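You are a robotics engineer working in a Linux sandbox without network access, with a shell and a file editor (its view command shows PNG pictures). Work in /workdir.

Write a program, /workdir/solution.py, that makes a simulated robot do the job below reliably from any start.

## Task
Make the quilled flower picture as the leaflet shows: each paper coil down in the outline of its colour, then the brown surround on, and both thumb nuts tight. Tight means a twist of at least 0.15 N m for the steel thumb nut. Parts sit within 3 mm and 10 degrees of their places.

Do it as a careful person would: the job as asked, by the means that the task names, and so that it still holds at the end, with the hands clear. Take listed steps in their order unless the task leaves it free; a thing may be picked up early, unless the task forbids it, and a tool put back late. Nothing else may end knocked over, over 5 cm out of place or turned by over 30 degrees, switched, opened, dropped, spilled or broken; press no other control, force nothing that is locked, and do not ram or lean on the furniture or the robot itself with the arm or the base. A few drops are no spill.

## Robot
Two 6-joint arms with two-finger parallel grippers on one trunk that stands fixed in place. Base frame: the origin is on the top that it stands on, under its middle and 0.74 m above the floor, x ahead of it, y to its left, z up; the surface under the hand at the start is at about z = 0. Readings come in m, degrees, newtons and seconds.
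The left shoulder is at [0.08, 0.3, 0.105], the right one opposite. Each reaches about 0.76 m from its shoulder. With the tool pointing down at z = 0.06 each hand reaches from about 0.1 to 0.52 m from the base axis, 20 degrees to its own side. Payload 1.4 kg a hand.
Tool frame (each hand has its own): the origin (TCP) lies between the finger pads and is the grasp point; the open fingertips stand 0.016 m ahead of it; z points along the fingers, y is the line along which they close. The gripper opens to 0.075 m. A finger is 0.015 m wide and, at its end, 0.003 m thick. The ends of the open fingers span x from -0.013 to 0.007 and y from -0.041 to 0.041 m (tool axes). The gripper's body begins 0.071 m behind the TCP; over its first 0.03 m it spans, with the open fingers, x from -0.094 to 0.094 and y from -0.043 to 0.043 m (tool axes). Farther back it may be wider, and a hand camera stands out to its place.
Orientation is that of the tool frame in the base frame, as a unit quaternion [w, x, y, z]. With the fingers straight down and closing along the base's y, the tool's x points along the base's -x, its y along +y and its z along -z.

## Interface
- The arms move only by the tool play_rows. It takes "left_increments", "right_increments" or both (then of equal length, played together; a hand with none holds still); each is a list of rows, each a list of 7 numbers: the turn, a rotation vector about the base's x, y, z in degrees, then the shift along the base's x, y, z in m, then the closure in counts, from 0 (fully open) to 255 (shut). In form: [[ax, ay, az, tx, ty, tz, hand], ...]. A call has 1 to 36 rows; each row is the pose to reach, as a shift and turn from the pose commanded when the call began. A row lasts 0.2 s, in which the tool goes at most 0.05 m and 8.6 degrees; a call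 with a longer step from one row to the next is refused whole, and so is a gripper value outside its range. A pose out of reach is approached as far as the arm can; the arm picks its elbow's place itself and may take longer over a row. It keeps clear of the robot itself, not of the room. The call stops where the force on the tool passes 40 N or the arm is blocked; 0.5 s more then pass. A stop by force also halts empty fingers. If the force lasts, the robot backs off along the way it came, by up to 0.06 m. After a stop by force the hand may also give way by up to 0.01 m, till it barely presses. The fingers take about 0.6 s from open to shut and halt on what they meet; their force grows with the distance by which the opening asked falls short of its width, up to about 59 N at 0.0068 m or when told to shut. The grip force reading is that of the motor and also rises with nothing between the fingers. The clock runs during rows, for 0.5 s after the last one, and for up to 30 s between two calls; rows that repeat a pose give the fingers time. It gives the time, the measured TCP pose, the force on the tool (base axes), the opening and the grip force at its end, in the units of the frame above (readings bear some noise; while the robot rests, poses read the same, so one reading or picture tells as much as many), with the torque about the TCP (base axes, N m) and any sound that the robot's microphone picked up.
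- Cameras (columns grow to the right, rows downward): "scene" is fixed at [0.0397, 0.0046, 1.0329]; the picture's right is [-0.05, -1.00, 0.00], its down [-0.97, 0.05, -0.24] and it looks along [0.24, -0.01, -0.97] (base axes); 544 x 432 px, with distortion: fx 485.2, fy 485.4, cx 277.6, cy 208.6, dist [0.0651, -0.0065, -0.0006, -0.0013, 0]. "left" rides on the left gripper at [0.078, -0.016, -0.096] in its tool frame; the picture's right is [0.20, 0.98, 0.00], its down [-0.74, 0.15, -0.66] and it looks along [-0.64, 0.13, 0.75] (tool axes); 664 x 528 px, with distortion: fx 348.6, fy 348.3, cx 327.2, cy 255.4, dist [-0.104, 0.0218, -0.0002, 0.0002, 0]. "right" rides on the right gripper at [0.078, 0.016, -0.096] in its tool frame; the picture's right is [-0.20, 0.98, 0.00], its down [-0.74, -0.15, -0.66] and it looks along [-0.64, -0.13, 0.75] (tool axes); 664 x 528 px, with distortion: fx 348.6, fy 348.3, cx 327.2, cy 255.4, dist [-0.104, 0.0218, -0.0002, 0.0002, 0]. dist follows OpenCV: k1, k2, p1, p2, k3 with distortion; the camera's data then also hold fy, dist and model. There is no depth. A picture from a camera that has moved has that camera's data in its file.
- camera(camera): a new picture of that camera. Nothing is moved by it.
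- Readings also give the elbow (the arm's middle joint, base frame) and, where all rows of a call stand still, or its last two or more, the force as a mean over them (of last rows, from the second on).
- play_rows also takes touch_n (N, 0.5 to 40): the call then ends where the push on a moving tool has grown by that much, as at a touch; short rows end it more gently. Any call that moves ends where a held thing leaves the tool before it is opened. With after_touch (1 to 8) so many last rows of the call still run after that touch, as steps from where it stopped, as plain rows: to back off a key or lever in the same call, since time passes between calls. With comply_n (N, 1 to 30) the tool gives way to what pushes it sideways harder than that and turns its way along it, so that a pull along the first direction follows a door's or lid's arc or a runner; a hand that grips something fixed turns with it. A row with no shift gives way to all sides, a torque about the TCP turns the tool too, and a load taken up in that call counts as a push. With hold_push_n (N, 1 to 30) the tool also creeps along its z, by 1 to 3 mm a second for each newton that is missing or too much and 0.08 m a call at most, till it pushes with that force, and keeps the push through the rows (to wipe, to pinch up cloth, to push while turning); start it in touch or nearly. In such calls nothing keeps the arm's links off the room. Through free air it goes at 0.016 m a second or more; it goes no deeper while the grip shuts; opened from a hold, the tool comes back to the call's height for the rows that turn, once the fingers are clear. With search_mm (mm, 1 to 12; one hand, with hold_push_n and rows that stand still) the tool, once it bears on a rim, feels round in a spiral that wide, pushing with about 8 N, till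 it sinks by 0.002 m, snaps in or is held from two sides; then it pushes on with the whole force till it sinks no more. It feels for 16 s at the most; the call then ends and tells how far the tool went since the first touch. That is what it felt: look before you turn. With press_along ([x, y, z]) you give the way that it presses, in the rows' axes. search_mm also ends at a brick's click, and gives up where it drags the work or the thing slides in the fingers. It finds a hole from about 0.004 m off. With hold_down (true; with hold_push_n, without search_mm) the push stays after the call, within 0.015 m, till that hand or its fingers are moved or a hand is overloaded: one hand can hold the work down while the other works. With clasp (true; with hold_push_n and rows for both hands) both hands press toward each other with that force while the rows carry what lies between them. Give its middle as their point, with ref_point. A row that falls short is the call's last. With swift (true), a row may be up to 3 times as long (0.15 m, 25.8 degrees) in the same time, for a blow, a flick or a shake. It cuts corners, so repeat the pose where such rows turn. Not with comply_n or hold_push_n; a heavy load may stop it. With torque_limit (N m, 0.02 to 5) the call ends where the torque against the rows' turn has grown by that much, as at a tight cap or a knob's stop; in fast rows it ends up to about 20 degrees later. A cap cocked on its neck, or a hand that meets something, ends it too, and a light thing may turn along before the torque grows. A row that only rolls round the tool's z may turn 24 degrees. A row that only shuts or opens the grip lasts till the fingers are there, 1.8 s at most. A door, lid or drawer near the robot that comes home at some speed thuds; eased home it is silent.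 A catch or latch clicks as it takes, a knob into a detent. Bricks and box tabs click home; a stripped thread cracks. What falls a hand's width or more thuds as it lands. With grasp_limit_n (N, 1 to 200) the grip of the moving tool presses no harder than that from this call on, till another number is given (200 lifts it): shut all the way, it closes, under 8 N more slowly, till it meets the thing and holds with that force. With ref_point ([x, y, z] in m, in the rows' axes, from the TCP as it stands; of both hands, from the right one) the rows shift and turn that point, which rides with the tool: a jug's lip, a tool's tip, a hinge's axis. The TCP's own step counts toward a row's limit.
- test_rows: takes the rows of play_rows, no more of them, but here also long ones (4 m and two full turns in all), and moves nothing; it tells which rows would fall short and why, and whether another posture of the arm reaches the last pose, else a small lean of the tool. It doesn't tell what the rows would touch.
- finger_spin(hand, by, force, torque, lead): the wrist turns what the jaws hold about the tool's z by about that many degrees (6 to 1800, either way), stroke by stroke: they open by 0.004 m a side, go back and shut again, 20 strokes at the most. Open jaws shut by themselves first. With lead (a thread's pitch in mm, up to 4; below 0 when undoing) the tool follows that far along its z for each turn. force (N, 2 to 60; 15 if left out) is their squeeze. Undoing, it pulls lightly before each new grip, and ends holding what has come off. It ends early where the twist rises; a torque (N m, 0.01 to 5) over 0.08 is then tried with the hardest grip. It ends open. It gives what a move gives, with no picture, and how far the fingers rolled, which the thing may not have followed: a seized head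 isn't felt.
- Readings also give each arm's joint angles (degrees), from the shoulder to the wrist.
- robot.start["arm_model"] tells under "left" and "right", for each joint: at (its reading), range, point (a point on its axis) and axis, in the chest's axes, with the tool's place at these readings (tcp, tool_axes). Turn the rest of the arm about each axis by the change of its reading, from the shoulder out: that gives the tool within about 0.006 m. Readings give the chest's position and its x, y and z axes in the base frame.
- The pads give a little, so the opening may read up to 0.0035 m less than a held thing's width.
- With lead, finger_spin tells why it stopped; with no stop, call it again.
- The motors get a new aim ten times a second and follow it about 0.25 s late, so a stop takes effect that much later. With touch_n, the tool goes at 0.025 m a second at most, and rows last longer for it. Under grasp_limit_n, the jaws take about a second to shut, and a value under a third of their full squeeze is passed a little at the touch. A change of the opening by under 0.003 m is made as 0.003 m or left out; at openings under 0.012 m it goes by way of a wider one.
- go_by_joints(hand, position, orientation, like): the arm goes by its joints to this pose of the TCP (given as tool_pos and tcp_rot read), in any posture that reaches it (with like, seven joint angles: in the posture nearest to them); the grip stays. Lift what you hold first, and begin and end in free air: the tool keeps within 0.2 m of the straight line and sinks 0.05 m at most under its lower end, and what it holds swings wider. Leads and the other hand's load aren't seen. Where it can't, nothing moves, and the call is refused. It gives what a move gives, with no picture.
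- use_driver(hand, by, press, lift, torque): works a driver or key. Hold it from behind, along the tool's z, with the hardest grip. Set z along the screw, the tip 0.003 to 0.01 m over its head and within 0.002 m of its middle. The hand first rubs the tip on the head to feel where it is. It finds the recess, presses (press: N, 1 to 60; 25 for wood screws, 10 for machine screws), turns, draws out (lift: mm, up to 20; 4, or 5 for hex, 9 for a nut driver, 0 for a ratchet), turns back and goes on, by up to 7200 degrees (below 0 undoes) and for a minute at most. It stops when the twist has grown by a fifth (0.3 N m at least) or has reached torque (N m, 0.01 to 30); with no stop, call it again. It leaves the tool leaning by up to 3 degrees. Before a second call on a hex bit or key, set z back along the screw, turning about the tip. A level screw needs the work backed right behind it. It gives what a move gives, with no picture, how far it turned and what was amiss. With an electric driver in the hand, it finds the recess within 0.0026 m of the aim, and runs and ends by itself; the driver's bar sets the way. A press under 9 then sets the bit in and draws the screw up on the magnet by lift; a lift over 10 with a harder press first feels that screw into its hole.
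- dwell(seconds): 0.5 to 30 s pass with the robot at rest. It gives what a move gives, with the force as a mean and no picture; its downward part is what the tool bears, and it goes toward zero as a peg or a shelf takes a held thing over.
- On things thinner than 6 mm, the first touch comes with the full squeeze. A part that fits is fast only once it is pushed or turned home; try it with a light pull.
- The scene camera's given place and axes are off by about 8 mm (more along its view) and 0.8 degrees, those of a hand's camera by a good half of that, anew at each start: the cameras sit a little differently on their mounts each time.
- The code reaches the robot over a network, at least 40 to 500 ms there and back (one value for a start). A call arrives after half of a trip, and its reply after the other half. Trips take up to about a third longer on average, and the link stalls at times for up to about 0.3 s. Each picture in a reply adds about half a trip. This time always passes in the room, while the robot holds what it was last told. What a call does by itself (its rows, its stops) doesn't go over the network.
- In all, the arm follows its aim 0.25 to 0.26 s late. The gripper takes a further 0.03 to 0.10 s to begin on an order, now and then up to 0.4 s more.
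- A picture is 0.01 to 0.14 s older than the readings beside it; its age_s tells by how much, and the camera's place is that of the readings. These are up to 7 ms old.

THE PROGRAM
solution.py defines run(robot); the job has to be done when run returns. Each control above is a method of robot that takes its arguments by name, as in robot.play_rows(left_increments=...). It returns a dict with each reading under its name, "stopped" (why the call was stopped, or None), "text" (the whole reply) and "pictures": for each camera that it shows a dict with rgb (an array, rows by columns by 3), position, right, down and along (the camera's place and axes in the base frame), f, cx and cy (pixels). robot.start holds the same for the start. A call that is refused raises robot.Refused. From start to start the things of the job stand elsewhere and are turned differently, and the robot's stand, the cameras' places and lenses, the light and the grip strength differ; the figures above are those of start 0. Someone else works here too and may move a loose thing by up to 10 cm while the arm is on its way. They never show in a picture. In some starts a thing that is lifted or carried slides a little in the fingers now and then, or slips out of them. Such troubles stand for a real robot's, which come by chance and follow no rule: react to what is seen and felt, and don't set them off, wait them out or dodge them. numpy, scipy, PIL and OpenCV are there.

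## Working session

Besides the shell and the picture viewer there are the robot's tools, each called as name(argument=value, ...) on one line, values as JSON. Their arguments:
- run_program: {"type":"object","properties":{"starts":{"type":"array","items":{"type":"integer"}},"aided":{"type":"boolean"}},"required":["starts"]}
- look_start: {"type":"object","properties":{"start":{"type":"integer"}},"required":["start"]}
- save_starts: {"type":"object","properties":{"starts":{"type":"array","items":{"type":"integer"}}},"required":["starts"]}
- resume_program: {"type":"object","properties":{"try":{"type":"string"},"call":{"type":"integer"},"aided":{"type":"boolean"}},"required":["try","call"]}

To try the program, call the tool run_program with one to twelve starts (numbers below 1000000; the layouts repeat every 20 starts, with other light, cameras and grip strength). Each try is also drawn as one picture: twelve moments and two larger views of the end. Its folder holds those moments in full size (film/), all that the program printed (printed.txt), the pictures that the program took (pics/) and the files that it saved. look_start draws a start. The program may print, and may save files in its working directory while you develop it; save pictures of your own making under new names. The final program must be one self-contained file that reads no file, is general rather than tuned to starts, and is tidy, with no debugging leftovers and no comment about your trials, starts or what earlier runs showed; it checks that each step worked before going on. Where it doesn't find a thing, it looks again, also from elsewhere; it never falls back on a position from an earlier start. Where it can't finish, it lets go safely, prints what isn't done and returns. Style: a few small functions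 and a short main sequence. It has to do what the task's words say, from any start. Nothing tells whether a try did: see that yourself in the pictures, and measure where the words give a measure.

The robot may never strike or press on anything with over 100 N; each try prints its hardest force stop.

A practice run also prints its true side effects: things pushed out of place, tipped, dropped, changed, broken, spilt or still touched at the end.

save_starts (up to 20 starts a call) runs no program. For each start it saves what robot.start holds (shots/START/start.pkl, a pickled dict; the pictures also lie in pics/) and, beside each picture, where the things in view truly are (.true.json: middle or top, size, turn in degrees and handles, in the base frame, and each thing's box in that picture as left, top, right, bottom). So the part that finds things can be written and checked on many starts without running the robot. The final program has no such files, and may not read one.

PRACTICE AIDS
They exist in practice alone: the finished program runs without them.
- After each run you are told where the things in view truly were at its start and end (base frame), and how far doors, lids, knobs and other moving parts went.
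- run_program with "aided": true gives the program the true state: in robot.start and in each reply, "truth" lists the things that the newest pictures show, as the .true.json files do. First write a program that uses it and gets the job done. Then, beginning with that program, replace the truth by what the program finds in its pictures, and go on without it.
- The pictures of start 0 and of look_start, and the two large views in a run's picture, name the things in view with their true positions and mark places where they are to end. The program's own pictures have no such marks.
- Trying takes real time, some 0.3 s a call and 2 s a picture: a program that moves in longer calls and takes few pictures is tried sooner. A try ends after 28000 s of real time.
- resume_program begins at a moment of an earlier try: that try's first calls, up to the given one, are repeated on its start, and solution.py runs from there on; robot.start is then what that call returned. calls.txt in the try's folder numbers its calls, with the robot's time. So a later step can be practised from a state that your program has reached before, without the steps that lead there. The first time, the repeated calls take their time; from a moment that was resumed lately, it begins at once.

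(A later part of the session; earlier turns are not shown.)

```bash
cd /workdir && cat src/c_arm.py src/d_things.py
```

```text
# ---------------------------------------------------------------- what stands in the way

class Ground:
    """A height map of the bench."""
    CELL, CORNER = 2, np.array([-600, -950])

    def __init__(self):
        self.map = np.zeros((600, 950), np.float32)

    def add(self, points, top, margin=0):
        cells = np.round((np.asarray(points)[:, :2] - self.CORNER) / self.CELL).astype(np.int32)
        hull = cv2.convexHull(np.ascontiguousarray(cells[:, ::-1]))
        mask = cv2.fillConvexPoly(np.zeros(self.map.shape, np.uint8), hull, 1)
        if margin:
            cv2.polylines(mask, [hull], True, 1, round(2 * margin / self.CELL))
        np.maximum(self.map, top, out=self.map, where=mask > 0)

    def height(self, points):
        cells = np.round((points[..., :2] - self.CORNER) / self.CELL).astype(int)
        return self.map[cells[..., 0].clip(0, self.map.shape[0] - 1), cells[..., 1].clip(0, self.map.shape[1] - 1)]

    def clearance(self, T, points):
        points = carried(T, points)
        return (points[..., 2] - self.height(points)).min(-1)

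    def hides(self, points, eye):
        rays = eye - points
        over = points + np.multiply.outer([1.5, 4, 7, 11, 16, 22, 30], rays / np.maximum(rays[:, 2:], 1))
        return (self.height(over) > over[..., 2]).any(0)

    def hit(self, view, pixel, above):
        """Where a pixel's ray first comes within a height of the ground."""
        ray = view.rays(pixel)[0]
        heights = np.arange(min(300, view.pose[2, 3] - 20), -1, -1.)
        points = view.pose[:3, 3] + np.outer((heights - view.pose[2, 3]) / min(ray[2], -.05), ray)
        return points[np.argmax(heights <= self.height(points) + above)]


def in_sight(marks, view, ground, distance):
    eye = view.pose[:3, 3]
    marks = marks[view.sees(marks[:, 0]) & (norm(marks[:, 0] - eye, axis=1) < distance)]
    return marks[~ground.hides(marks[:, 0], eye)]


# ---------------------------------------------------------------- the arms

UPPER_ARM, FOREARM, ELBOW_BEND = 264, 252.3, 13.76
CHAIN = (((0, 0, 0), 2, 0), ((20, 0, 0), 1, 0), ((0, 0, UPPER_ARM), 1, -ELBOW_BEND), ((0, 0, FOREARM), 1, ELBOW_BEND),
         ((0, 0, 73.7), 0, -90), ((0, 0, 0), 2, 0))
FLANGE = pose((44, 0, 166.7))
LOWEST, HIGHEST = np.array([(-110, -52, 25, -88, 2, -118), (110, 118, 156, 88, 178, 118)])
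DOWN = about(Y, 180)
FULL_OPENING, SHUT, CRUISE = 75, 255, 76


class Setback(Exception):
    """A step did not go as planned; the job goes on from what is seen then."""


class Lost(Exception):
    """The board is no longer where it was measured."""


def links(root, joints):
    chain = [np.broadcast_to(root, joints.shape[:-1] + (4, 4))]
    for i, (offset, axis, zero) in enumerate(CHAIN):
        chain.append(chain[-1] @ pose(offset, np.multiply.outer(joints[..., i] + zero, AXES[axis])))
    return chain + [chain[-1] @ FLANGE]


def joints_for(tool):
    """The joint angles for tool poses in the arm's own frame, and their least room to a limit."""
    wrist = tool @ inv(FLANGE)
    swing = np.arctan2(wrist[..., 1, 3], wrist[..., 0, 3])
    M = about(Z, -np.degrees(swing)) @ wrist
    pitch = np.arctan2(M[..., 0, 2], M[..., 2, 2]) % (2 * np.pi)
    out, up = M[..., 0, 3] - 20 - 73.7 * np.sin(pitch), M[..., 2, 3] - 73.7 * np.cos(pitch)
    bend = np.arccos(np.clip((out ** 2 + up ** 2 - UPPER_ARM ** 2 - FOREARM ** 2) / (2 * UPPER_ARM * FOREARM), -1, 1))
    lean = np.arctan2(out, up) - np.arctan2(FOREARM * np.sin(bend), UPPER_ARM + FOREARM * np.cos(bend))
    joints = np.degrees(np.stack([swing, lean, bend, pitch - lean - bend, np.arccos(np.clip(M[..., 1, 2], -1, 1)),
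                                  np.arctan2(M[..., 1, 0], M[..., 1, 1])], -1)) + (0, 0, ELBOW_BEND, -ELBOW_BEND, 0, 0)
    return joints, np.minimum(joints - LOWEST, HIGHEST - joints).min(-1)


class Arm:
    """An arm with its camera, and a filter for the gap between its readings and its true pose.

    The filter holds a twist of each link, each joint's sag and backlash, and a passing error of the tool."""
    LINK_DOUBT = [(20, 20, 8, .7, .7, 1.5)] + [np.r_[2, 2, 2, .3 + 2.7 * AXES[axis]] for _, axis, _ in CHAIN]
    PASSING = np.array([.6, .6, .6, .15, .15, .15])

    def __init__(self, robot, side, base):
        self.robot, self.side, self.base = robot, side, base
        self.outward = 1 if side == "left" else -1
        self.root, self.neighbour = (base @ pose((60, y * self.outward, 105)) for y in (300, -300))
        self.state = np.zeros(60)
        self.covariance = np.diag(np.r_[np.ravel(self.LINK_DOUBT), [.57] * 6, [.17] * 6, self.PASSING] ** 2)
        self.joints, self.backlash = None, np.zeros(6)
        self.closure, self.tint, self.parked, self.load = 0, np.zeros(2), False, None
        self.trim, self.dead_ends = np.zeros(6), []
        self.take_readings(robot.start)
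        self.mount = inv(self.read) @ base @ View(robot.start["pictures"][side]).pose
        self.mount_covariance = spread(4.5, .35) ** 2

    def take_readings(self, reply):
        w, x, y, z = reply[self.side + "_tcp_rot"]
        turn = Rotation.from_quat([x, y, z, w]).as_rotvec(degrees=True)
        self.aim = self.read = self.base @ pose(1000 * np.array(reply[self.side + "_tool_pos"]), turn)
        self.opening = 1000 * reply[self.side + "_grip_width"]
        joints = np.delete(reply[self.side + "_joint angles"], 2)
        if self.side == "left":
            joints = joints * (-1, 1, 1, 1, -1, -1) + (0, 0, 0, 0, 180, 0)
        if self.joints is not None:
            self.backlash = np.clip(self.backlash + (joints - self.joints) / .2, -1, 1)
            self.forget(.15 + norm(joints - self.joints) / 25)
        self.joints, self.reply = joints, reply

    def forget(self, amount):
        keep = np.r_[np.ones(54), np.full(6, np.exp(-amount))]
        self.state *= keep
        self.covariance *= np.outer(keep, keep)
        self.covariance[54:, 54:] += np.diag((1 - keep[-1] ** 2) * self.PASSING ** 2)

    def effects(self, joints):
        """How each entry of the filter's state twists the tool."""
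        *chain, tool = links(self.root, joints)
        twists = np.zeros(joints.shape[:-1] + (7, 6, 6))
        for i, link in enumerate(chain):
            twists[..., i, :3, :3] = twists[..., i, 3:, 3:] = link[..., :3, :3]
            twists[..., i, :3, 3:] = np.radians(np.cross(link[..., :3, :3], (tool - link)[..., :3, 3:], axis=-2))
        jacobian = np.stack([twists[..., i + 1, :, 3 + axis] for i, (_, axis, _) in enumerate(CHAIN)], -1)
        masses = ((1.2, chain[2], chain[3], 2), (1, chain[3], chain[4], 3), (.5, chain[5], chain[5], 4),
                  (.9, chain[6], tool, 6))
        torque = np.stack([sum(-.0098 * kg * np.cross(jacobian[..., 3:, j], ((a + b) / 2 - chain[j + 1])[..., :3, 3])[..., 2]
                               for kg, a, b, link in masses if link > j) for j in range(6)], -1)
        return np.concatenate([*np.moveaxis(twists, -3, 0), jacobian * torque[..., None, :], jacobian * self.backlash,
                               np.broadcast_to(np.eye(6), jacobian.shape)], -1)

    @property
    def tool(self):
        return nudge(self.read, self.effects(self.joints) @ self.state)

    def solve(self, tool):
        """The readings and joint angles that truly give these tool poses, and the room to the limits."""
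        read = tool
        for _ in range(3):
            joints = joints_for(inv(self.root) @ read)[0]
            read = nudge(tool, -self.effects(joints) @ self.state)
        return (read,) + joints_for(inv(self.root) @ read)

    # ---- looking

    def picture(self):
        view = View(self.robot.camera(camera=self.side)["pictures"][self.side], self.tint)
        self.place_camera(view)
        return view

    def place_camera(self, view):
        view.pose, view.hidden[:] = self.mount, 0
        for points in finger(1, self.opening), finger(-1, self.opening):
            for part in points[points[:, 2] >= TIP - 30], points[points[:, 2] <= TIP - 30]:
                view.cover(view.hidden, part, 2.5)
        view.cover(view.hidden, lattice((-3, -90), (-55, 55), (-61, -95)), 2)
        view.pose = self.tool @ self.mount

    def measure_mount(self, view):
        """Finds where the camera truly sits on the hand, from the fingers' outline."""
        best = best_fit(track(view.log[..., 0], lambda T, points: view.project(points, T), finger_marks(self.opening),
                              self.mount @ pose(depth * Z), np.linalg.cholesky(self.mount_covariance), 40)
                        for depth in np.arange(-2, 3) * np.sqrt(self.mount_covariance[2, 2]))
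        if best.found.mean() < .6:
            return False
        self.mount, self.mount_covariance = best.pose, best.covariance + spread(.3, .02) ** 2
        self.place_camera(view)
        return True

    def locate_camera(self, view, landmarks, ground, start=None):
        """Matches the landmarks in a picture and teaches the filter; tells whether that worked."""
        tool, effects = self.tool, self.effects(self.joints)
        expected = effects @ self.covariance @ effects.T
        fit = Fit(tool if start is None else start, expected, np.zeros(1, bool), 0)
        for reach in np.clip(8 + 5 * np.sqrt(np.trace(expected[:3, :3])), 12, 40), 12, 12:
            view.pose = fit.pose @ self.mount
            marks = in_sight(landmarks, view, ground, 450)
            if len(marks) < 40 or fit.found.mean() > .7:
                break
            fit = track(view.log[..., 2], lambda T, points: view.project(points, T @ self.mount), marks, fit.pose,
                        np.linalg.cholesky(expected), reach, 5)
        worked = fit.found.sum() > 30 and fit.found.mean() > .45
        if worked:
            gain = self.covariance @ effects.T @ inv(expected)
            self.state += gain @ gap(tool, fit.pose)
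            self.covariance -= gain @ (expected - fit.covariance) @ gain.T
        view.pose = self.tool @ self.mount
        return worked

    # ---- moving

    def play(self, reads, **options):
        """Plays rows toward these readings; False where a torque limit ended them."""
        twists, axes = gap(self.aim, np.array(reads)), self.base[:3, :3]
        rows = np.column_stack([twists[:, 3:] @ axes, twists[:, :3] @ axes / 1000, np.full(len(reads), self.closure)])
        try:
            reply = self.robot.play_rows(**{self.side + "_increments": rows.tolist()}, **options)
        except self.robot.Refused as refusal:
            raise Setback(f"a move was refused: {refusal}") from None
        self.take_readings(reply)
        stopped = reply["stopped"] or "out of reach" * ("out of reach" in reply["text"])
        if stopped:
            self.trim = np.zeros(6)
            if "torque" in stopped:
                return False
            raise Setback(f"the {self.side} arm stopped: {stopped}")
        self.aim = reads[-1]
        return True

    def follow(self, path, pace):
        """Goes through tool poses in straight legs of at most pace mm a row; an end not reached is noted."""
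        rows, self.parked = [self.aim], False
        for read, step in zip(self.solve(np.array(path))[0], np.broadcast_to(pace, len(path))):
            twist = gap(rows[-1], read)
            count = int(max(norm(twist[:3]) / step, norm(twist[3:]) / 7.5)) + 1
            rows.extend(nudge(rows[-1], np.outer(np.arange(1, count + 1) / count, twist)))
        self.dead_ends.append(path[-1])
        for part in np.array_split(np.array(rows[1:] + rows[-1:]), (len(rows) + 22) // 23):
            self.play(part)
        self.dead_ends.pop()

    def adjust_trim(self):
        """Shifts all later commands by a part of what the free tool has stayed off the last one."""
        short = gap(self.aim, self.read)
        change = .35 * short / max(1, norm(short[:3]) / 3)
        if norm((self.trim + change)[:3]) < 5:
            self.aim, self.trim = nudge(self.aim, change), self.trim + change

    def glide(self, tool, pace=8):
        """A straight move through free air."""
        self.follow([tool], pace)
        self.adjust_trim()

    def press(self, tool):
        """A slow straight move that may end in touch."""
        self.follow([tool], 4)

    def lifted(self, tools):
        """The poses raised to cruising height, leaning outward as far as the reach demands."""
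        tools = raised(tools, np.maximum(0, CRUISE - (tools @ pose(TIP * Z))[:, 2, 3]))
        axes = unit(np.cross((tools - self.root)[:, :3, 3], Z))
        options = nudge(tools, np.multiply.outer(np.arange(0, 31, 3), np.hstack([0 * axes, axes])))
        return options[np.minimum(self.solve(options)[2], 2).argmax(0), np.arange(len(tools))]

    def rise(self):
        self.glide(self.lifted(self.tool[None])[0])

    def route(self, stations):
        """Tool poses along straight lines between joint angles."""
        joints = np.vstack([np.linspace(a, b, int(np.abs(b - a).sum() / 14) + 2)[1:]
                            for a, b in zip(stations, stations[1:])])
        return self.lifted(nudge(links(self.root, joints)[-1], self.effects(joints) @ self.state))

    def travel(self, tool, ground, opening=None):
        """Rises, crosses at cruising height, drawn in if something is in the way, and comes down."""
        if opening is not None:
            self.set_opening(opening)
        ends = self.lifted(np.array([self.tool, tool]))
        first, last = self.solve(ends)[1]
        tucked = [np.array([end[0], 0, 95, 78, 90, end[5]]) for end in (first, last)]
        routes = [self.route([first, *via, last]) for via in ([], tucked[:1], tucked[1:], tucked)]
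        points = hand(max(self.opening, opening or 0))
        route = max(routes, key=lambda tools: min(ground.clearance(tools, points).min(), 0))
        self.follow([ends[0], *route, tool], [12] + [35] * len(route) + [12])
        self.adjust_trim()

    def set_opening(self, opening):
        """Sets the opening for the next move."""
        self.closure = SHUT * (1 - min(opening / FULL_OPENING, 1))

    def open_to(self, opening):
        self.set_opening(opening)
        self.play([self.aim] * 2)

    def grip(self, force, width):
        self.closure = SHUT
        self.play([self.aim] * 3, grasp_limit_n=force)
        if not width - 7 < self.opening < width + 4:
            raise Setback("the part isn't properly between the fingers")


# ---------------------------------------------------------------- finding the parts

class Thing:
    """A part; rough until a hand has seen it close. While it is carried, held is its pose in the tool."""

    def __init__(self, colour, T, rough=True):
        self.colour, self.shape, self.pose, self.rough, self.held = colour, SHAPES[colour], T, rough, None

    @property
    def corners(self):
        return carried(self.pose, self.shape.corners)

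    @property
    def upright(self):
        return slant(self.pose) < 50


FLIP = about(X, 180)
LEANS = pose(turn=at_height(np.vstack([12 * COMPASS[::4], 25 * COMPASS[::2]]), 0))


def resting(shape, T, level):
    """The poses lowered until the shape stands on a level."""
    return raised(T, level - carried(T, shape.corners)[..., 2].min(-1))


def fit_outline(view, shape, blob, unknown, ground):
    """Distinct resting poses whose silhouettes fit a blob, each with its misfit and doubt, the best first."""
    extent = (blob @ COMPASS.T).max(0) + .3
    may_go_on = sample(cv2.dilate(unknown, disc(7)), blob[(blob @ COMPASS.T).argmax(0)]) > 0
    middle = (blob.min(0) + blob.max(0)) / 2
    spot = ground.hit(view, middle, shape.height / 2)
    noise = .4 + .25 * view.scale(spot)

    def misses(T):
        over = (view.project(carried(T, shape.corners)) @ COMPASS.T).max(-2) - extent
        return over * np.where(over > 0, np.where(may_go_on, .15, .6), 1) / noise

    yaws = about(Z, np.arange(0, 360, 30))
    turns = np.vstack([yaws[:1 if shape.round else 12], yaws @ about(X, 90) @ about(Z, 2 * shape.belly)])
    levels = np.unique(ground.height(spot + at_height(lattice((-14, 0, 14), (-14, 0, 14)), 0)))
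    starts = np.vstack([resting(shape, pose(view.on_level(middle, level + 10)[0]) @ turns, level) for level in levels])
    options = []
    for penalty, sink, lean in ((0, .3, .7), (30, 4, 20))[:len(levels)]:
        poses, _, _, costs = settle(misses, starts, spread((8, 8, sink), (lean, lean, 20)), rounds=7, soft=3)
        sunk = ground.clearance(poses, .6 * shape.corners) - .2 * shape.height
        costs += penalty + np.minimum((sunk / (2 + sink)) ** 2, 30)
        for _ in range(3):
            best = poses[costs.argmin()]
            options.append((costs.min(), best, spread((1, 1, sink), (lean / 2, lean / 2, 3))))
            costs[norm(carried(poses, shape.corners)[:, :, None] - carried(best, shape.corners), axis=3)
                  .min(2).max(1) < 2.5] = np.inf
    return sorted((option for option in options if option[0] < np.inf), key=lambda option: option[0])


def fit_spiral(view, shape, T, doubt, reach):
    """Fits a coil's face both ways up, as given and flipped; the way its spiral runs tells which is right."""
    starts = T @ about(Z, shape.twists[::2 if shape.round else 1])
    return [best_fit(track_face(view, shape, start @ flip, doubt, reach) for start in starts) for flip in (np.eye(4), FLIP)]


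def fit_coil(view, shape, blob, unknown, ground, top=Z):
    """A blob's best pose and its misfit; where the spiral doesn't tell, the upper face is the one nearer to top."""
    options, judged = fit_outline(view, shape, blob, unknown, ground), []
    for cost, T, doubt in options:
        T = T if T[:3, 2] @ top > 0 else T @ FLIP
        if view.scale(T[:3, 3]) > 1 and cost < options[0][0] + 100:
            facing = np.clip((abs(T[:3, 2] @ unit(view.pose[:3, 3] - T[:3, 3])) - .2) / .3, 0, 1)
            given, flipped = fit_spiral(view, shape, T, doubt, 2.5)
            fit = flipped if flipped.score > max(given.score + .1, .3) else given
            cost -= 250 * facing * (fit.score - .3)
            T = fit.pose if fit.score > .3 else T
        judged.append((cost, T))
    return min(judged, key=lambda option: option[0])


def nut_faces(view, ground, centre, radius):
    """Places near a centre where a grey disc with a black hole lies, the clearest first."""
    xs, ys = (np.arange(-r - 12, r + 12, 1.5) + c for c, r in zip(centre[:2], np.broadcast_to(radius, 2)))
    points = at_height(lattice(xs, ys), centre[2]).reshape(len(xs), len(ys), 3)
    pixels = view.project(points)
    grey, tinge = sample(view.grey, pixels), norm(sample(view.chroma, pixels), axis=-1)
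    ring = np.round(5.2 * COMPASS[::2]).astype(int)
    greys, tinges = (np.array([np.roll(image, step, (0, 1)) for step in ring]) for image in (grey, tinge))
    score = (np.minimum(np.sort(greys, 0)[1] - cv2.blur(grey, (2, 2)), .7) - 2 * greys.std(0)
             - 2 * np.maximum(tinges.mean(0) - .15, 0) - 2 * np.maximum(np.median(grey) - .35 - greys.mean(0), 0))
    score = cv2.GaussianBlur(score, (0, 0), .6) - .02 * grey + .1
    peaks = (score == cv2.dilate(score, disc(15))) & (score > .25) & view.sees(points)
    return [ground.hit(view, pixels[i, j], NUT.height) - NUT.height / 2 * Z
            for i, j in sorted(np.argwhere(peaks), key=lambda peak: -score[tuple(peak)])]


def fit_nut(view, ground, was):
    """The pose of a nut that lies flat or leans about where it was, or None."""
    spots = sorted(nut_faces(view, ground, was[:3, 3] + 7 * Z, 25), key=lambda spot: norm(spot - was[:3, 3]))
    for start in pose(spots + [was[:3, 3]]):
        fit = track_face(view, NUT, start, spread((3, 3, 0), 0), 8)
        if fit.score < .8:
            leaning = best_fit(track_face(view, NUT, start @ lean, spread(3, (10, 10, 0)), 8) for lean in LEANS)
            fit = best_fit([fit, leaning]) if slant(leaning.pose) > 8 else fit
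        if fit.score > NUT.clear:
            return fit.pose
    return None


def fit_again(view, shape, T, ground):
    """Refits a face near a pose; what lies about flat on the ground is taken to lie just so."""
    flat = pose(T[:3, 3], yaw_of(T) * Z)
    height = ground.clearance(flat, .7 * shape.corners) - .15 * shape.height
    if slant(T) < 7 and abs(height) < 3.5:
        return track_face(view, shape, raised(flat, -height), spread((2, 2, 0), (0, 0, 4)), 5)
    return track_face(view, shape, T, spread((2, 2, .7), (1, 1, 4)), 5)


def fit_place(view, shape, home):
    """The pose of a nut on its stud or a coil in its outline, or None; and whether it sits as it should."""
    if shape is NUT:
        fit = best_fit(track_face(view, NUT, raised(home, -sunk), spread((.3, .3, 2), 0), 2) for sunk in (0, 3, 6))
        return (fit.pose, True) if fit.score > NUT.clear else (None, False)
    askew = np.vstack([resting(shape, home @ LEANS, PANEL_TOP), raised(home, [shape.depth])])
    for starts in home[None], askew, home[None] @ FLIP:
        starts = (starts[:, None] @ about(Z, shape.twists[::2 if shape.round else 1])).reshape(-1, 4, 4)
        fit = best_fit(track_face(view, shape, start, spread(3, (6, 6, 15)), 5) for start in starts)
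        if fit.score > shape.clear:
            face, due = (carried(T, shape.height / 2 * Z[None]) for T in (fit.pose, home))
            aside = norm(view.on_level(view.project(face), due[0, 2]) - due)
            return fit.pose, slant(fit.pose) < 6.5 and aside < 2.2 and fit.pose[2, 3] < home[2, 3] + 4.5
    return None, False


def track_surround(view, start, doubt, reach, from_y=-np.inf):
    """Fits the surround's silhouette, which is redder than all that lies round it."""
    eye, marks = (inv(start) @ view.pose)[:2, 3], []
    for polygon in PANEL, WINDOW[::-1]:
        for a, b in zip(polygon, np.roll(polygon, -1, 0)):
            wall_shows = np.linalg.det([b - a, eye - a]) < 0
            marks += [edge(at_height([a, b], -6 if wall_shows else 6), STEP, 3, flank=.5)] * int(min(a[1], b[1]) > from_y)
    return track_thing(view, np.vstack(marks), start, doubt, reach, view.redness, 3)


def fit_surround(view, ground, was):
    """The surround's pose, or None; where it lies about flat on what is under it, it is taken to lie just so."""
    doubt, shifts = spread(4, 1.5), pose(lattice((-7, 0, 7), (-7, 0, 7), [0]))
    fit = best_fit(track_surround(view, start, doubt, 5) for start in shifts @ was)
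    turns = pose(turn=lattice(*[np.arange(-7.5, 8, 2.5)] * 2, [0])) @ about(Z, yaw_of(was))
    starts = (pose(lattice(was[0, 3:], was[1, 3:], np.arange(22, 60, 6)))[:, None] @ turns).reshape(-1, 4, 4)
    starts = starts[np.abs(ground.clearance(starts, SURROUND.corners) - 10) < 15]
    fit = best_fit([fit] + [track_surround(view, start, doubt, 12) for start in starts])
    fit = track_surround(view, fit.pose, doubt, 2)
    flat = pose(fit.pose[:3, 3], yaw_of(fit.pose) * Z)
    height = ground.clearance(flat, SURROUND.corners)
    if abs(height) < 3.5 and slant(fit.pose) < 2.5:
        fit = track_surround(view, raised(flat, -height), spread((1, 1, 0), (0, 0, .5)), 2)
    note("surround", fit.found.mean(), fit.score, gap(np.eye(4), fit.pose))
    return fit.pose if fit.found.mean() > .4 else None


def fit_bar(view, was):
    """Fits the surround from close by: its place by the first hole, its turn about that hole by its silhouette.

    Only a clear tilt counts."""
    hole = track_thing(view, dark_disc(STUDS[0], 3.8, 6), was, spread((1.5, .7, 0), 0), 12)
    start, pivot = hole.pose if hole.score > .7 else was, pose(SURROUND.handle + 6 * Z)
    turns = start[:3, :3]
    swivel = np.pad(np.vstack([np.radians(np.cross(turns @ pivot[:3, 3], turns, axis=0)), turns]), ((0, 0), (3, 0)))
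    tilts = start @ pivot @ pose(turn=lattice(*[np.arange(-12, 13, 3)] * 2, [0])) @ inv(pivot)
    tilted = best_fit(track_surround(view, T, 2 * swivel, 2) for T in tilts)
    tilted = track_surround(view, tilted.pose, 2 * swivel, 1)
    if tilted.score > .45 and slant(inv(start) @ tilted.pose) > 1.8:
        start = tilted.pose
    fit = track_surround(view, start, swivel * (np.arange(6) == 5) / 2, 3, from_y=0)
    note("  bar", hole.score, fit.found.mean(), tilted.score, gap(was @ pivot, fit.pose @ pivot)[:2], gap(was, fit.pose)[3:].round(2).tolist())
    return fit._replace(score=max(hole.score, tilted.score))


def find_surround(view):
    """The surround's pose from a picture of the whole bench, or None."""
    cells = at_height(lattice(np.arange(-320, 320, 4), np.arange(-560, 560, 4)), 30).reshape(160, -1, 3)
    redness = sample(view.chroma, view.project(cells))[..., 0] - SURROUND_REDNESS
    redness = (np.where(redness < .25, redness.clip(-.06, .06), -.06) * view.sees(cells)).astype(np.float32)
    yaws, matches = np.arange(-90, 90, 3), []
    for turn in about(Z, yaws):
        local = np.abs(at_height(lattice(*[np.arange(-172, 173, 4)] * 2), 0) @ turn[:3, :2]).reshape(87, 87, 2)
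        wood, band = ((local < PANEL[2] + wide).all(2) & (local > WINDOW[2] - wide).any(2) for wide in (0, 12))
        matches.append(cv2.filter2D(redness, -1, wood / wood.sum() - (band & ~wood) / (band & ~wood).sum()))
    k, i, j = np.unravel_index(np.argmax(matches), np.shape(matches))
    fit = track_surround(view, pose(cells[i, j], yaws[k] * Z), spread((4, 4, 1), (.3, .3, 2)), 5)
    return fit.pose if matches[k][i, j] > .03 and fit.found.mean() > .3 else None
```

```bash
cd /workdir && cat src/e_bench.py src/f_plan.py
```

```text
# ---------------------------------------------------------------- the bench

LEAFLET_FOOT, LEAFLET_WIDTH, LEAFLET_SLOPE = 230, 420, 2.0
WORK_AREA = np.array([(-260, -540), (330, 430)])
SEARCH_SPOTS = [(0, 0)] + [(x, y) for y in (-130, -280, -420, 130, 300) for x in (-110, 40, 170)]
COUNTS = Counter([place.colour for place in FLOWER + NUTS] + ["brown"])


def first_sight(robot):
    """The readings, a scene picture and the camera's true pose; draws the hands back if they hide the flower."""
    reply = robot.dwell(seconds=.5)
    for _ in range(4):
        view = View(robot.camera(camera="scene")["pictures"]["scene"])
        camera = find_flower(view)
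        if camera is not None:
            return reply, view, camera
        back = [[0, 0, 0, -.02 * row, 0, 0, 0] for row in (1, 2, 3, 3)]
        reply = robot.play_rows(left_increments=back, right_increments=back)
    raise Setback("the flower is not in sight")


class Bench:
    """All that is known of the room: the arms, the loose things and what is already in its place."""

    def __init__(self, robot, tried):
        self.robot, self.things, self.placed, self.tried = robot, [], {}, tried
        self.panel, self.tint = pose(), np.zeros(2)
        reply, view, self.camera = first_sight(robot)
        base = self.camera @ inv(view.pose)
        self.base = about(Z, yaw_of(base)) @ pose(-np.r_[inv(base)[:2, 3], 0])
        self.arms = [Arm(robot, side, self.base) for side in ("left", "right")]
        for arm in self.arms:
            arm.take_readings(reply)
        self.map_fixtures(-450, 450)

    def map_fixtures(self, leaflet_right, leaflet_left):
        self.fixed = ground = Ground()
        ground.add(BOARD, BOARD_TOP)
        ground.add(PANEL, PANEL_TOP)
        for part in rectangle(-114, 114, -20, 20), rectangle(-20, 20, -124, 124):
            ground.add(part, 25)
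        for place in FLOWER:
            ground.add(rim_of(place, 3, 0), RIM_TOP)
        for stud in STUDS:
            ground.add(stud + 3.5 * COMPASS, STUD_TOP)
        for y in RACK[1, 3] + np.array([-75, 75]):
            ground.add(rectangle(-105, 105, y - 6, y + 6), BATTEN_TOP)
        for x in range(0, 134, 4):
            ground.add(rectangle(LEAFLET_FOOT + x, 440, leaflet_right, leaflet_left), 8 + LEAFLET_SLOPE * x)
        ground.add(self.base[:2, 3] + 60 * COMPASS, 400)
        for arm in self.arms:
            ground.add(arm.root[:2, 3] + 48 * COMPASS, 400)
            ground.add(carried(arm.root, at_height(rectangle(-44, 44, -110, 110), 0)), 60)
        ground.add(rectangle(-600, 600, -950, -620), 600)
        ground.add(rectangle(440, 600, -950, 950), 600)
        ground.add(rectangle(-200, 600, 435, 950), 125)

    def ground(self, without=None, margin=0):
        ground = Ground()
        ground.map[:] = self.fixed.map
        for thing in self.things + list(self.placed.values()):
            for part in [] if thing is without else thing.shape.parts:
                part = carried(thing.pose, part)
                ground.add(part, part[:, 2].max(), margin and margin + 2 * thing.rough)
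        return ground

    def park(self, arm):
        """Folds an arm out to its side, as far as there is room."""
        if not arm.parked:
            tools = arm.root @ about(Z, arm.outward * np.arange(75, -1, -15)) @ pose((180, 0, 50)) @ DOWN
            ground = self.ground()
            free = ground.clearance(tools, hand(FULL_OPENING)) > 0
            arm.travel(tools[free.argmax() if free.any() else -1], ground)
            arm.parked = True

    def take(self, arm=None):
        """Parks all arms but this one."""
        for other in self.arms:
            if other is not arm:
                self.park(other)
        return arm

    @property
    def landmarks(self):
        marks = PANEL_MARKS.copy()
        marks[:, :3] = carried(self.panel, marks[:, :3])
        return np.vstack([GRID_MARKS, marks])

    def look(self, arm):
        """A picture that updates the hand's pose and that of the panel, which has some play in its holder."""
        view, ground = arm.picture(), self.ground()
        arm.locate_camera(view, self.landmarks, ground)
        fit = track_thing(view, in_sight(PANEL_MARKS, view, ground, 220), self.panel,
                          spread((.5, .5, 0), (0, 0, .3)), 2, view.log[..., 2], 3)
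        if fit.found.sum() > 50 and fit.found.mean() > .6:
            self.panel = fit.pose
        return view

    def scene(self):
        view = View(self.robot.camera(camera="scene")["pictures"]["scene"], self.tint)
        view.pose = self.camera
        for arm in self.arms:
            joints = np.array(links(arm.root, arm.joints))[:, :3, 3]
            for i, radius in (2, 55), (3, 55), (4, 95):
                view.cover(view.hidden, joints[i:i + 2], radius * view.scale(joints[i]))
            view.cover(view.hidden, carried(arm.tool, hand(FULL_OPENING)), 3)
        camera = find_flower(view)
        if camera is not None:
            note("  flower", view.on_level(view.project(HOME[None, :3, 3], camera), HOME[2, 3])[0, :2])
        if camera is not None and norm(view.on_level(view.project(HOME[None, :3, 3], camera), HOME[2, 3])[0, :2]) > 12:
            raise Lost("the board has moved")
        return view

    def board_tint(self, view):
        """A camera's colour cast, from the bare board in its picture."""
        points = at_height(lattice(np.arange(-80, 200, 12.5), np.arange(-387, 150, 12.5)), BOARD_TOP)
        points = points[view.sees(points) & ~self.ground().hides(points, view.pose[:3, 3])]
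        return np.median(sample(view.chroma, view.project(points)), 0) - BOARD_CHROMA if len(points) > 20 else 0

    def measure_room(self):
        """Fixes the scene camera's pose and colour cast, and finds where the leaflet stands."""
        self.take()
        view = self.scene()
        self.camera = view.pose = track(view.log[..., 2], lambda T, points: view.project(points, T),
                                        in_sight(self.landmarks, view, self.ground(), 2000), view.pose,
                                        spread(15, 1.5), 6).pose
        self.tint = self.tint + self.board_tint(view)
        view, ys = self.scene(), np.arange(-500, 500, 2.)
        sheet = np.array([[(LEAFLET_FOOT + 6 + z / LEAFLET_SLOPE, y, z) for y in ys] for z in range(0, 90, 3)])
        pixels = view.project(sheet)
        white = (norm(sample(view.chroma, pixels), axis=-1) < .15) & (sample(view.grey, pixels) > 4.8)
        middle = ys[np.convolve(np.minimum(white.mean(0), .15), np.ones(LEAFLET_WIDTH // 2), "same").argmax()]
        self.map_fixtures(middle - LEAFLET_WIDTH / 2 - 12, middle + LEAFLET_WIDTH / 2 + 12)
        self.survey(view, SHAPES)

    def go_see(self, spot, distance, yaw=0.0, arms=None, opening=FULL_OPENING):
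        """Points a hand at a spot, turned by about yaw from straight out; gives the arm that does it."""
        choices, ground, options = lattice(yaw + np.arange(-90, 91, 15), np.arange(0, 46, 5)), self.ground(), []
        for arm in arms or self.arms:
            out = spot - arm.root[:3, 3]
            tools = (pose(spot, np.degrees(np.arctan2(out[1], out[0])) * Z) @ about(Y, -choices[:, 1])
                     @ about(Z, choices[:, 0]) @ DOWN @ pose((-10, 0, -distance)))
            costs = effort(arm, tools, ground, FULL_OPENING) + np.abs(choices - (yaw, 0)) @ (.2, .6) + 8 * arm.parked
            options.append((costs.min(), arm, tools[costs.argmin()]))
        cost, arm, tool = min(options, key=lambda option: option[0])
        if cost == np.inf:
            raise Setback("that spot can't be looked at")
        self.take(arm).travel(tool, ground, opening)
        return arm

    def calibrate(self, arm):
        """Looks at the flower from several sides until the hand knows its fingers and its place."""
        fingers = places = 0
        for yaw, distance, opening in ((0, 150, 75), (60, 130, 45), (-60, 110, 30), (30, 170, 60), (-30, 120, 50)):
            self.go_see(np.array([-10, 0, PANEL_TOP]), distance, yaw, [arm], opening)
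            view = arm.picture()
            fingers += arm.measure_mount(view)
            camera = None if places else find_flower(view)
            if places or camera is not None:
                start = None if places else camera @ inv(arm.mount)
                located = arm.locate_camera(view, self.landmarks, self.ground(), start)
                arm.tint = arm.tint + located * self.board_tint(view)
                places += located
            if fingers >= 2 and places >= 3:
                break
        return fingers > 0 and places > 0

    # ---- loose things

    def occupied(self, view, place):
        """Whether a close picture shows a coil that hides part of its outline's rim."""
        rim = view.project(carried(self.panel, rim_of(place, 2.2, RIM_TOP)))
        hidden = sample(view.coloured(place.colour), rim).mean()
        return view.scale(place.pose[:3, 3]) > 1.4 and view.sees(place.pose[None, :3, 3], 30).all() and hidden > .1

    def painted(self, view, colour):
        """A mask of the panel's own patches of a colour, and of coils that are in place."""
        mask = np.zeros_like(view.hidden)
        for place in FLOWER:
            if place.colour == colour and not self.occupied(view, place):
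                view.cover(mask, np.vstack([rim_of(place, 1.5, z) for z in (PANEL_TOP, RIM_TOP)]), 1)
        for thing in self.placed.values():
            view.cover(mask, thing.corners, 2)
        for stem in STEMS if colour == "green" else []:
            view.cover(mask, at_height(np.array(stem), PANEL_TOP), 1 + 2 * view.scale(np.zeros(3)))
        return mask

    def in_work_area(self, spot):
        inside = (WORK_AREA[0] < spot[:2]).all() and (spot[:2] < WORK_AREA[1]).all()
        return inside and spot[2] < (62 if spot[0] < LEAFLET_FOOT else 15)

    def coil_blobs(self, view, colour, scale):
        """Blobs of a colour that may be a loose coil, with their places, and a mask of what can't be told."""
        unknown = self.painted(view, colour) | view.hidden
        found = []
        for blob in blobs(view.coloured(colour) & ~unknown, 1 + 3.5 * scale):
            spot = self.fixed.hit(view, blob.mean(0), 10)
            size = len(blob) / view.scale(spot) ** 2 / (SHAPES[colour].length * SHAPES[colour].width)
            vivid = np.percentile(sample(view.vividness, blob), 85) > 1.3 * HUES[colour][2]
            if self.in_work_area(spot) and .25 < size < 4 and vivid:
                found.append((blob, spot))
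        unknown[[0, -1]] = unknown[:, [0, -1]] = 1
        return found, unknown

    def loose(self, colour):
        return [thing for thing in self.things if thing.colour == colour]

    def sightings(self, view, colour):
        """Poses of the loose things of a colour that a picture shows, the clearest first."""
        if colour == "brown":
            return [T for T in [find_surround(view)] if T is not None]
        if colour == "steel":
            frames = [HOME] + [thing.pose for thing in self.loose("brown")]
            holes = carried(np.array(frames), SURROUND.feet).reshape(-1, 3)
            spots = nut_faces(view, self.fixed, np.r_[WORK_AREA.mean(0), 30], np.ptp(WORK_AREA, axis=0) / 2)
            return [pose(spot) for spot in spots if self.in_work_area(spot) and norm((holes - spot)[:, :2], axis=1).min() > 9]
        found, unknown = self.coil_blobs(view, colour, view.scale(view.on_level(view.middle, 25)[0]))
        fits = [fit_coil(view, SHAPES[colour], blob, unknown, self.fixed) for blob, _ in found]
        return [T for _, T in sorted(fits, key=lambda fit: fit[0])]

    def survey(self, view, colours):
        """Adds what a picture newly shows; things that are out of sight are kept."""
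        for colour in colours:
            count, known = COUNTS[colour] - sum(place.colour == colour for place in self.placed), self.loose(colour)
            seen = [next((thing for thing in known if apart(thing.pose, T) < 14), Thing(colour, T))
                    for T in (self.sightings(view, colour) if count else [])]
            self.things = [thing for thing in self.things if thing not in known] + list(dict.fromkeys(seen + known))[:count]

    def fit_near(self, view, thing):
        """The pose of a thing that lies about where it was, or None."""
        was, ground = thing.pose, self.ground(thing)
        if thing.shape is SURROUND:
            return fit_surround(view, ground, was)
        if thing.shape is NUT:
            return fit_nut(view, ground, was)
        for place in FLOWER:
            if place.colour == thing.colour and apart(place.pose, was) < 12:
                T = fit_place(view, thing.shape, self.panel @ place.pose)[0]
                if T is not None:
                    return T
        found, unknown = self.coil_blobs(view, thing.colour, view.scale(was[:3, 3]))
        close = [blob for blob, spot in found if apart(pose(spot), was) < 30]
        return fit_coil(view, thing.shape, max(close, key=len), unknown, ground, was[:3, 2])[1] if close else None

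    def observe(self, arm, thing):
        """Takes a close look at a thing; it is forgotten if it isn't about where it was."""
        T = self.fit_near(self.look(arm), thing)
        if T is None:
            self.things.remove(thing)
            raise Setback(f"the {thing.colour} part is not where it was")
        thing.pose, thing.rough = T, False

    def find(self, colour, home):
        """The loose thing of a colour nearest to home; looks again with the arms away, and with the hands."""
        if len(self.loose(colour)) < COUNTS[colour] - sum(place.colour == colour for place in self.placed):
            self.take()
        self.survey(self.scene(), [other for other in SHAPES if other != "brown" or colour == "brown"])
        for spot in at_height(np.array(SEARCH_SPOTS), BOARD_TOP):
            if not self.loose(colour):
                self.survey(self.look(self.go_see(spot, 170)), [colour])
        if not self.loose(colour):
            raise Setback(f"no {colour} part is in sight")
        return min(self.loose(colour), key=lambda thing: apart(thing.pose, home))

    def inspect(self, place):
        """Looks, if need be from several sides, what is in a place; tells whether it sits as it should."""
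        found = None
        for yaw in 0, 45, -45:
            view = self.look(self.go_see(place.pose[:3, 3], 55, yaw))
            T, sits = fit_place(view, place.shape, self.panel @ place.pose)
            note("inspect", place.colour, sits, None if T is None else gap(self.panel @ place.pose, T)[:3], None if T is None else slant(T))
            if T is not None:
                found = T
            elif found is None and place.shape is not NUT and self.occupied(view, place):
                found = raised(place.pose, place.shape.depth)
            if sits:
                break
        self.placed.pop(place, None)
        if found is not None:
            self.things = [thing for thing in self.things if thing.colour != place.colour or apart(thing.pose, found) > 16]
            if sits:
                self.placed[place] = Thing(place.colour, self.panel @ place.pose, rough=False)
            else:
                self.things.insert(0, Thing(place.colour, found))
        return sits


# ---------------------------------------------------------------- planning grasps

PLAY, HOVER, RUN_UP, ROLL, AWKWARD = 12, 13, 22, (40, -32), 60
Grasps = namedtuple("Grasps", "tools width costs rolls")
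Move = namedtuple("Move", "cost arm tool width release final")


def effort(arm, tools, ground, opening):
    """How awkward tool poses are for an arm; infinite where it can't reach or the hand would hit something."""
    costs = np.full(tools.shape[:-2], np.inf)
    likely = joints_for(inv(arm.root) @ tools)[1] > -12
    likely[likely] = ground.clearance(tools[likely], hand(opening)) > .5
    if likely.any():
        room = arm.solve(tools[likely])[2]
        costs[likely] = np.where(room > 2.5, np.maximum(0, 12 - room), np.inf)
    for end in arm.dead_ends:
        costs += 100 * near(tools, end, 35, 25)
    return costs + np.maximum(0, 250 - norm((tools - arm.neighbour)[..., :2, 3], axis=-1))


def picking_effort(arm, tools, ground, opening):
    """The effort of grasps together with the way to them."""
    return effort(arm, np.array([tools, tools @ pose(-RUN_UP * Z)]), ground, opening).max(0)


def on_side(thing):
    return 50 <= slant(thing.pose) < 130


def grasps(thing, turn, tilts, floor):
    """Tool poses, in the thing's frame, that pinch it with level jaws, floor mm above its lowest point.

    At turn 0 the jaws close across a flat thing, or on the faces of one that lies on its side.
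    A positive tilt lowers the camera."""
    across = thing.pose[:3, 2 if on_side(thing) else 1]
    headings = np.degrees(np.arctan2(across[1], across[0])) + turn + np.array([-90, 90])
    if thing.shape.round and not on_side(thing):
        headings = np.arange(0, 360, 20)
    choices = lattice(headings, tilts)
    tools = about(Z, choices[:, 0]) @ DOWN @ about(Y, -choices[:, 1]) @ pose((1, 0, 5 - TIP))
    spans = tools[:, :3, 1] @ (thing.corners - thing.pose[:3, 3]).T
    touching = [np.exp(side - side.max(1, keepdims=True)) for side in (spans, -spans)]
    places = sum(weights @ thing.corners / weights.sum(1, keepdims=True) for weights in touching) / 2
    places[:, 2] = thing.corners[:, 2].min() + floor - carried(tools, finger(1, 0))[..., 2].min(1)
    return Grasps(inv(thing.pose) @ pose(places) @ tools, np.ptp(spans, axis=1).max(), .2 * np.abs(choices[:, 1]),
                  np.zeros(len(tools)))


def carrying_grasps(thing):
    """All grasps that will do to move a thing somewhere else."""
    turns = {0: 0} if thing.shape.round and not on_side(thing) else {0: 0, 90: 8, 14: 12, -14: 12, 78: 14, 102: 14,
                                                                    66: 20, 114: 20}
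    sets = [(grasps(thing, turn, range(-30, 41, 10), floor), cost + floor)
            for turn, cost in turns.items() for floor in (3, 7, 11)]
    return [found._replace(costs=found.costs + cost) for found, cost in sets]


def useful_grasps(thing):
    """The grasps that bring a thing on: into its place if it is upright, else a quarter roll toward that."""
    if thing.upright:
        found = grasps(thing, 0, (-10, 0, 10, 20), thing.shape.floor)
        return found._replace(costs=3 * found.costs)
    found = grasps(thing, 90, ROLL, 3)
    rolls = np.resize([ROLL[0] - ROLL[1], ROLL[1] - ROLL[0]], len(found.tools))
    after = slant(thing.pose @ found.tools @ about(Y, rolls) @ inv(found.tools))
    return found._replace(costs=np.where(after < slant(thing.pose) - 40, 8 * (rolls < 0), np.inf), rolls=rolls)


def ending_efforts(bench, arm, thing, found, goals):
    """For each grasp and goal, the effort of letting the thing go there."""
    if not thing.upright:
        return np.zeros((len(found.tools), 1))
    tools = goals @ found.tools[:, None]
    costs = effort(arm, raised(tools, np.reshape((0, thing.shape.depth + HOVER), (2, 1, 1))), bench.ground(thing),
                   found.width + 7)
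    return costs.max(0) + .03 * np.abs(arm.solve(tools)[1][..., 5])


def free_spots(bench, ground):
    """Level places with room round them, those near both arms first."""
    spots = at_height(lattice(np.arange(-230, 190, 15), np.arange(-330, 200, 15)), 0)
    spots[:, 2] = ground.height(spots)
    inner, outer = (ground.height(spots[:, None] + at_height(np.vstack([r * COMPASS for r in radii]), 0)) - spots[:, 2:]
                    for radii in ((8, 16, 24), (32, 42)))
    spots = spots[(np.abs(inner).max(1) == 0) & (outer.max(1) <= 12) & (spots[:, 2] <= PANEL_TOP)]
    spots = spots[np.argsort(norm(spots - carried(bench.base, np.array([(260, 0, 0)])), axis=1))]
    chosen = []
    for spot in spots:
        if len(chosen) < 30 and all(norm(spot - other) > 35 for other in chosen):
            chosen.append(spot)
    return np.array(chosen)


def best_set_down(bench, arm, thing, grasp, width, roll, goals):
    """Where and how to put a thing down, rolled in the hand, so that the step after is easy: cost and pose."""
    ground = bench.ground(thing, 2)
    spots, yaws = free_spots(bench, ground), about(Z, np.arange(0, 360, 30))

    def laid(angle):
        T = thing.pose @ grasp @ about(Y, angle) @ inv(grasp)
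        T[:3, 3] = 0
        return (pose(spots)[:, None] @ yaws @ resting(thing.shape, T, .5)).reshape(-1, 4, 4)

    releases, rests = laid(roll), laid(90 * np.sign(roll))
    costs = effort(arm, releases @ grasp, ground, width + PLAY)
    costs += np.repeat(.15 * np.arange(len(spots)) + 4 * (spots[:, 2] == 0), len(yaws))
    usable = np.argsort(costs)[:min(200, np.isfinite(costs).sum())]
    if not len(usable):
        return np.inf, None
    then = Thing(thing.colour, rests[usable[0]])
    found, outlook = useful_grasps(then), np.full(len(usable), 60.)
    for other in bench.arms:
        ends = found.costs + ending_efforts(bench, other, then, found, goals).min(1)
        best = np.argsort(ends, kind="stable")[:6]
        starts = picking_effort(other, rests[usable, None] @ found.tools[best], ground, found.width + PLAY + 4)
        outlook = np.minimum(outlook, (1.5 * starts + ends[best]).min(1) + 2 * (other is not arm))
    costs = costs[usable] + outlook
    return costs.min(), releases[usable[costs.argmin()]]


def ranked_picks(bench, thing, sets):
    """The grasps that some arm can take, the easiest first."""
    ground, picks = bench.ground(thing, 2), []
    for arm in bench.arms:
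        for found in sets:
            tools = thing.pose @ found.tools
            way = np.minimum(.1 * np.abs(gap(arm.tool, tools)).sum(1), 8) + 3 * arm.parked
            costs = found.costs + way + picking_effort(arm, tools, ground, found.width + PLAY)
            picks += [(costs[i], arm, found, i) for i in np.flatnonzero(costs < np.inf)]
    return sorted(picks, key=lambda pick: pick[0])


def plan(bench, thing, goal):
    """The best next move: straight to a goal if possible, else a roll, else a carry to a better spot."""
    goals = goal @ about(Z, thing.shape.twists)
    useful, moves = useful_grasps(thing), []
    level = abs((slant(thing.pose) + 45) % 90 - 45) < 8
    picks = [pick for pick in ranked_picks(bench, thing, [useful]) if level and pick[0] < AWKWARD]
    if thing.upright:
        ends = {arm: ending_efforts(bench, arm, thing, useful, goals) for arm in bench.arms}
        moves = [Move(cost + ends[arm][i].min(), arm, thing.pose @ useful.tools[i], useful.width,
                      goals[ends[arm][i].argmin()], True) for cost, arm, _, i in picks]
        picks = []
    for _ in range(2):
        for cost, arm, found, i in picks[:4]:
            more, release = best_set_down(bench, arm, thing, found.tools[i], found.width, found.rolls[i], goals)
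            moves.append(Move(cost + more + 40, arm, thing.pose @ found.tools[i], found.width, release, False))
        best = min(moves, key=lambda move: move.cost, default=None)
        if best and best.cost < np.inf:
            return best
        picks = ranked_picks(bench, thing, carrying_grasps(thing))
    raise Setback(f"the {thing.colour} part can't be grasped")
```

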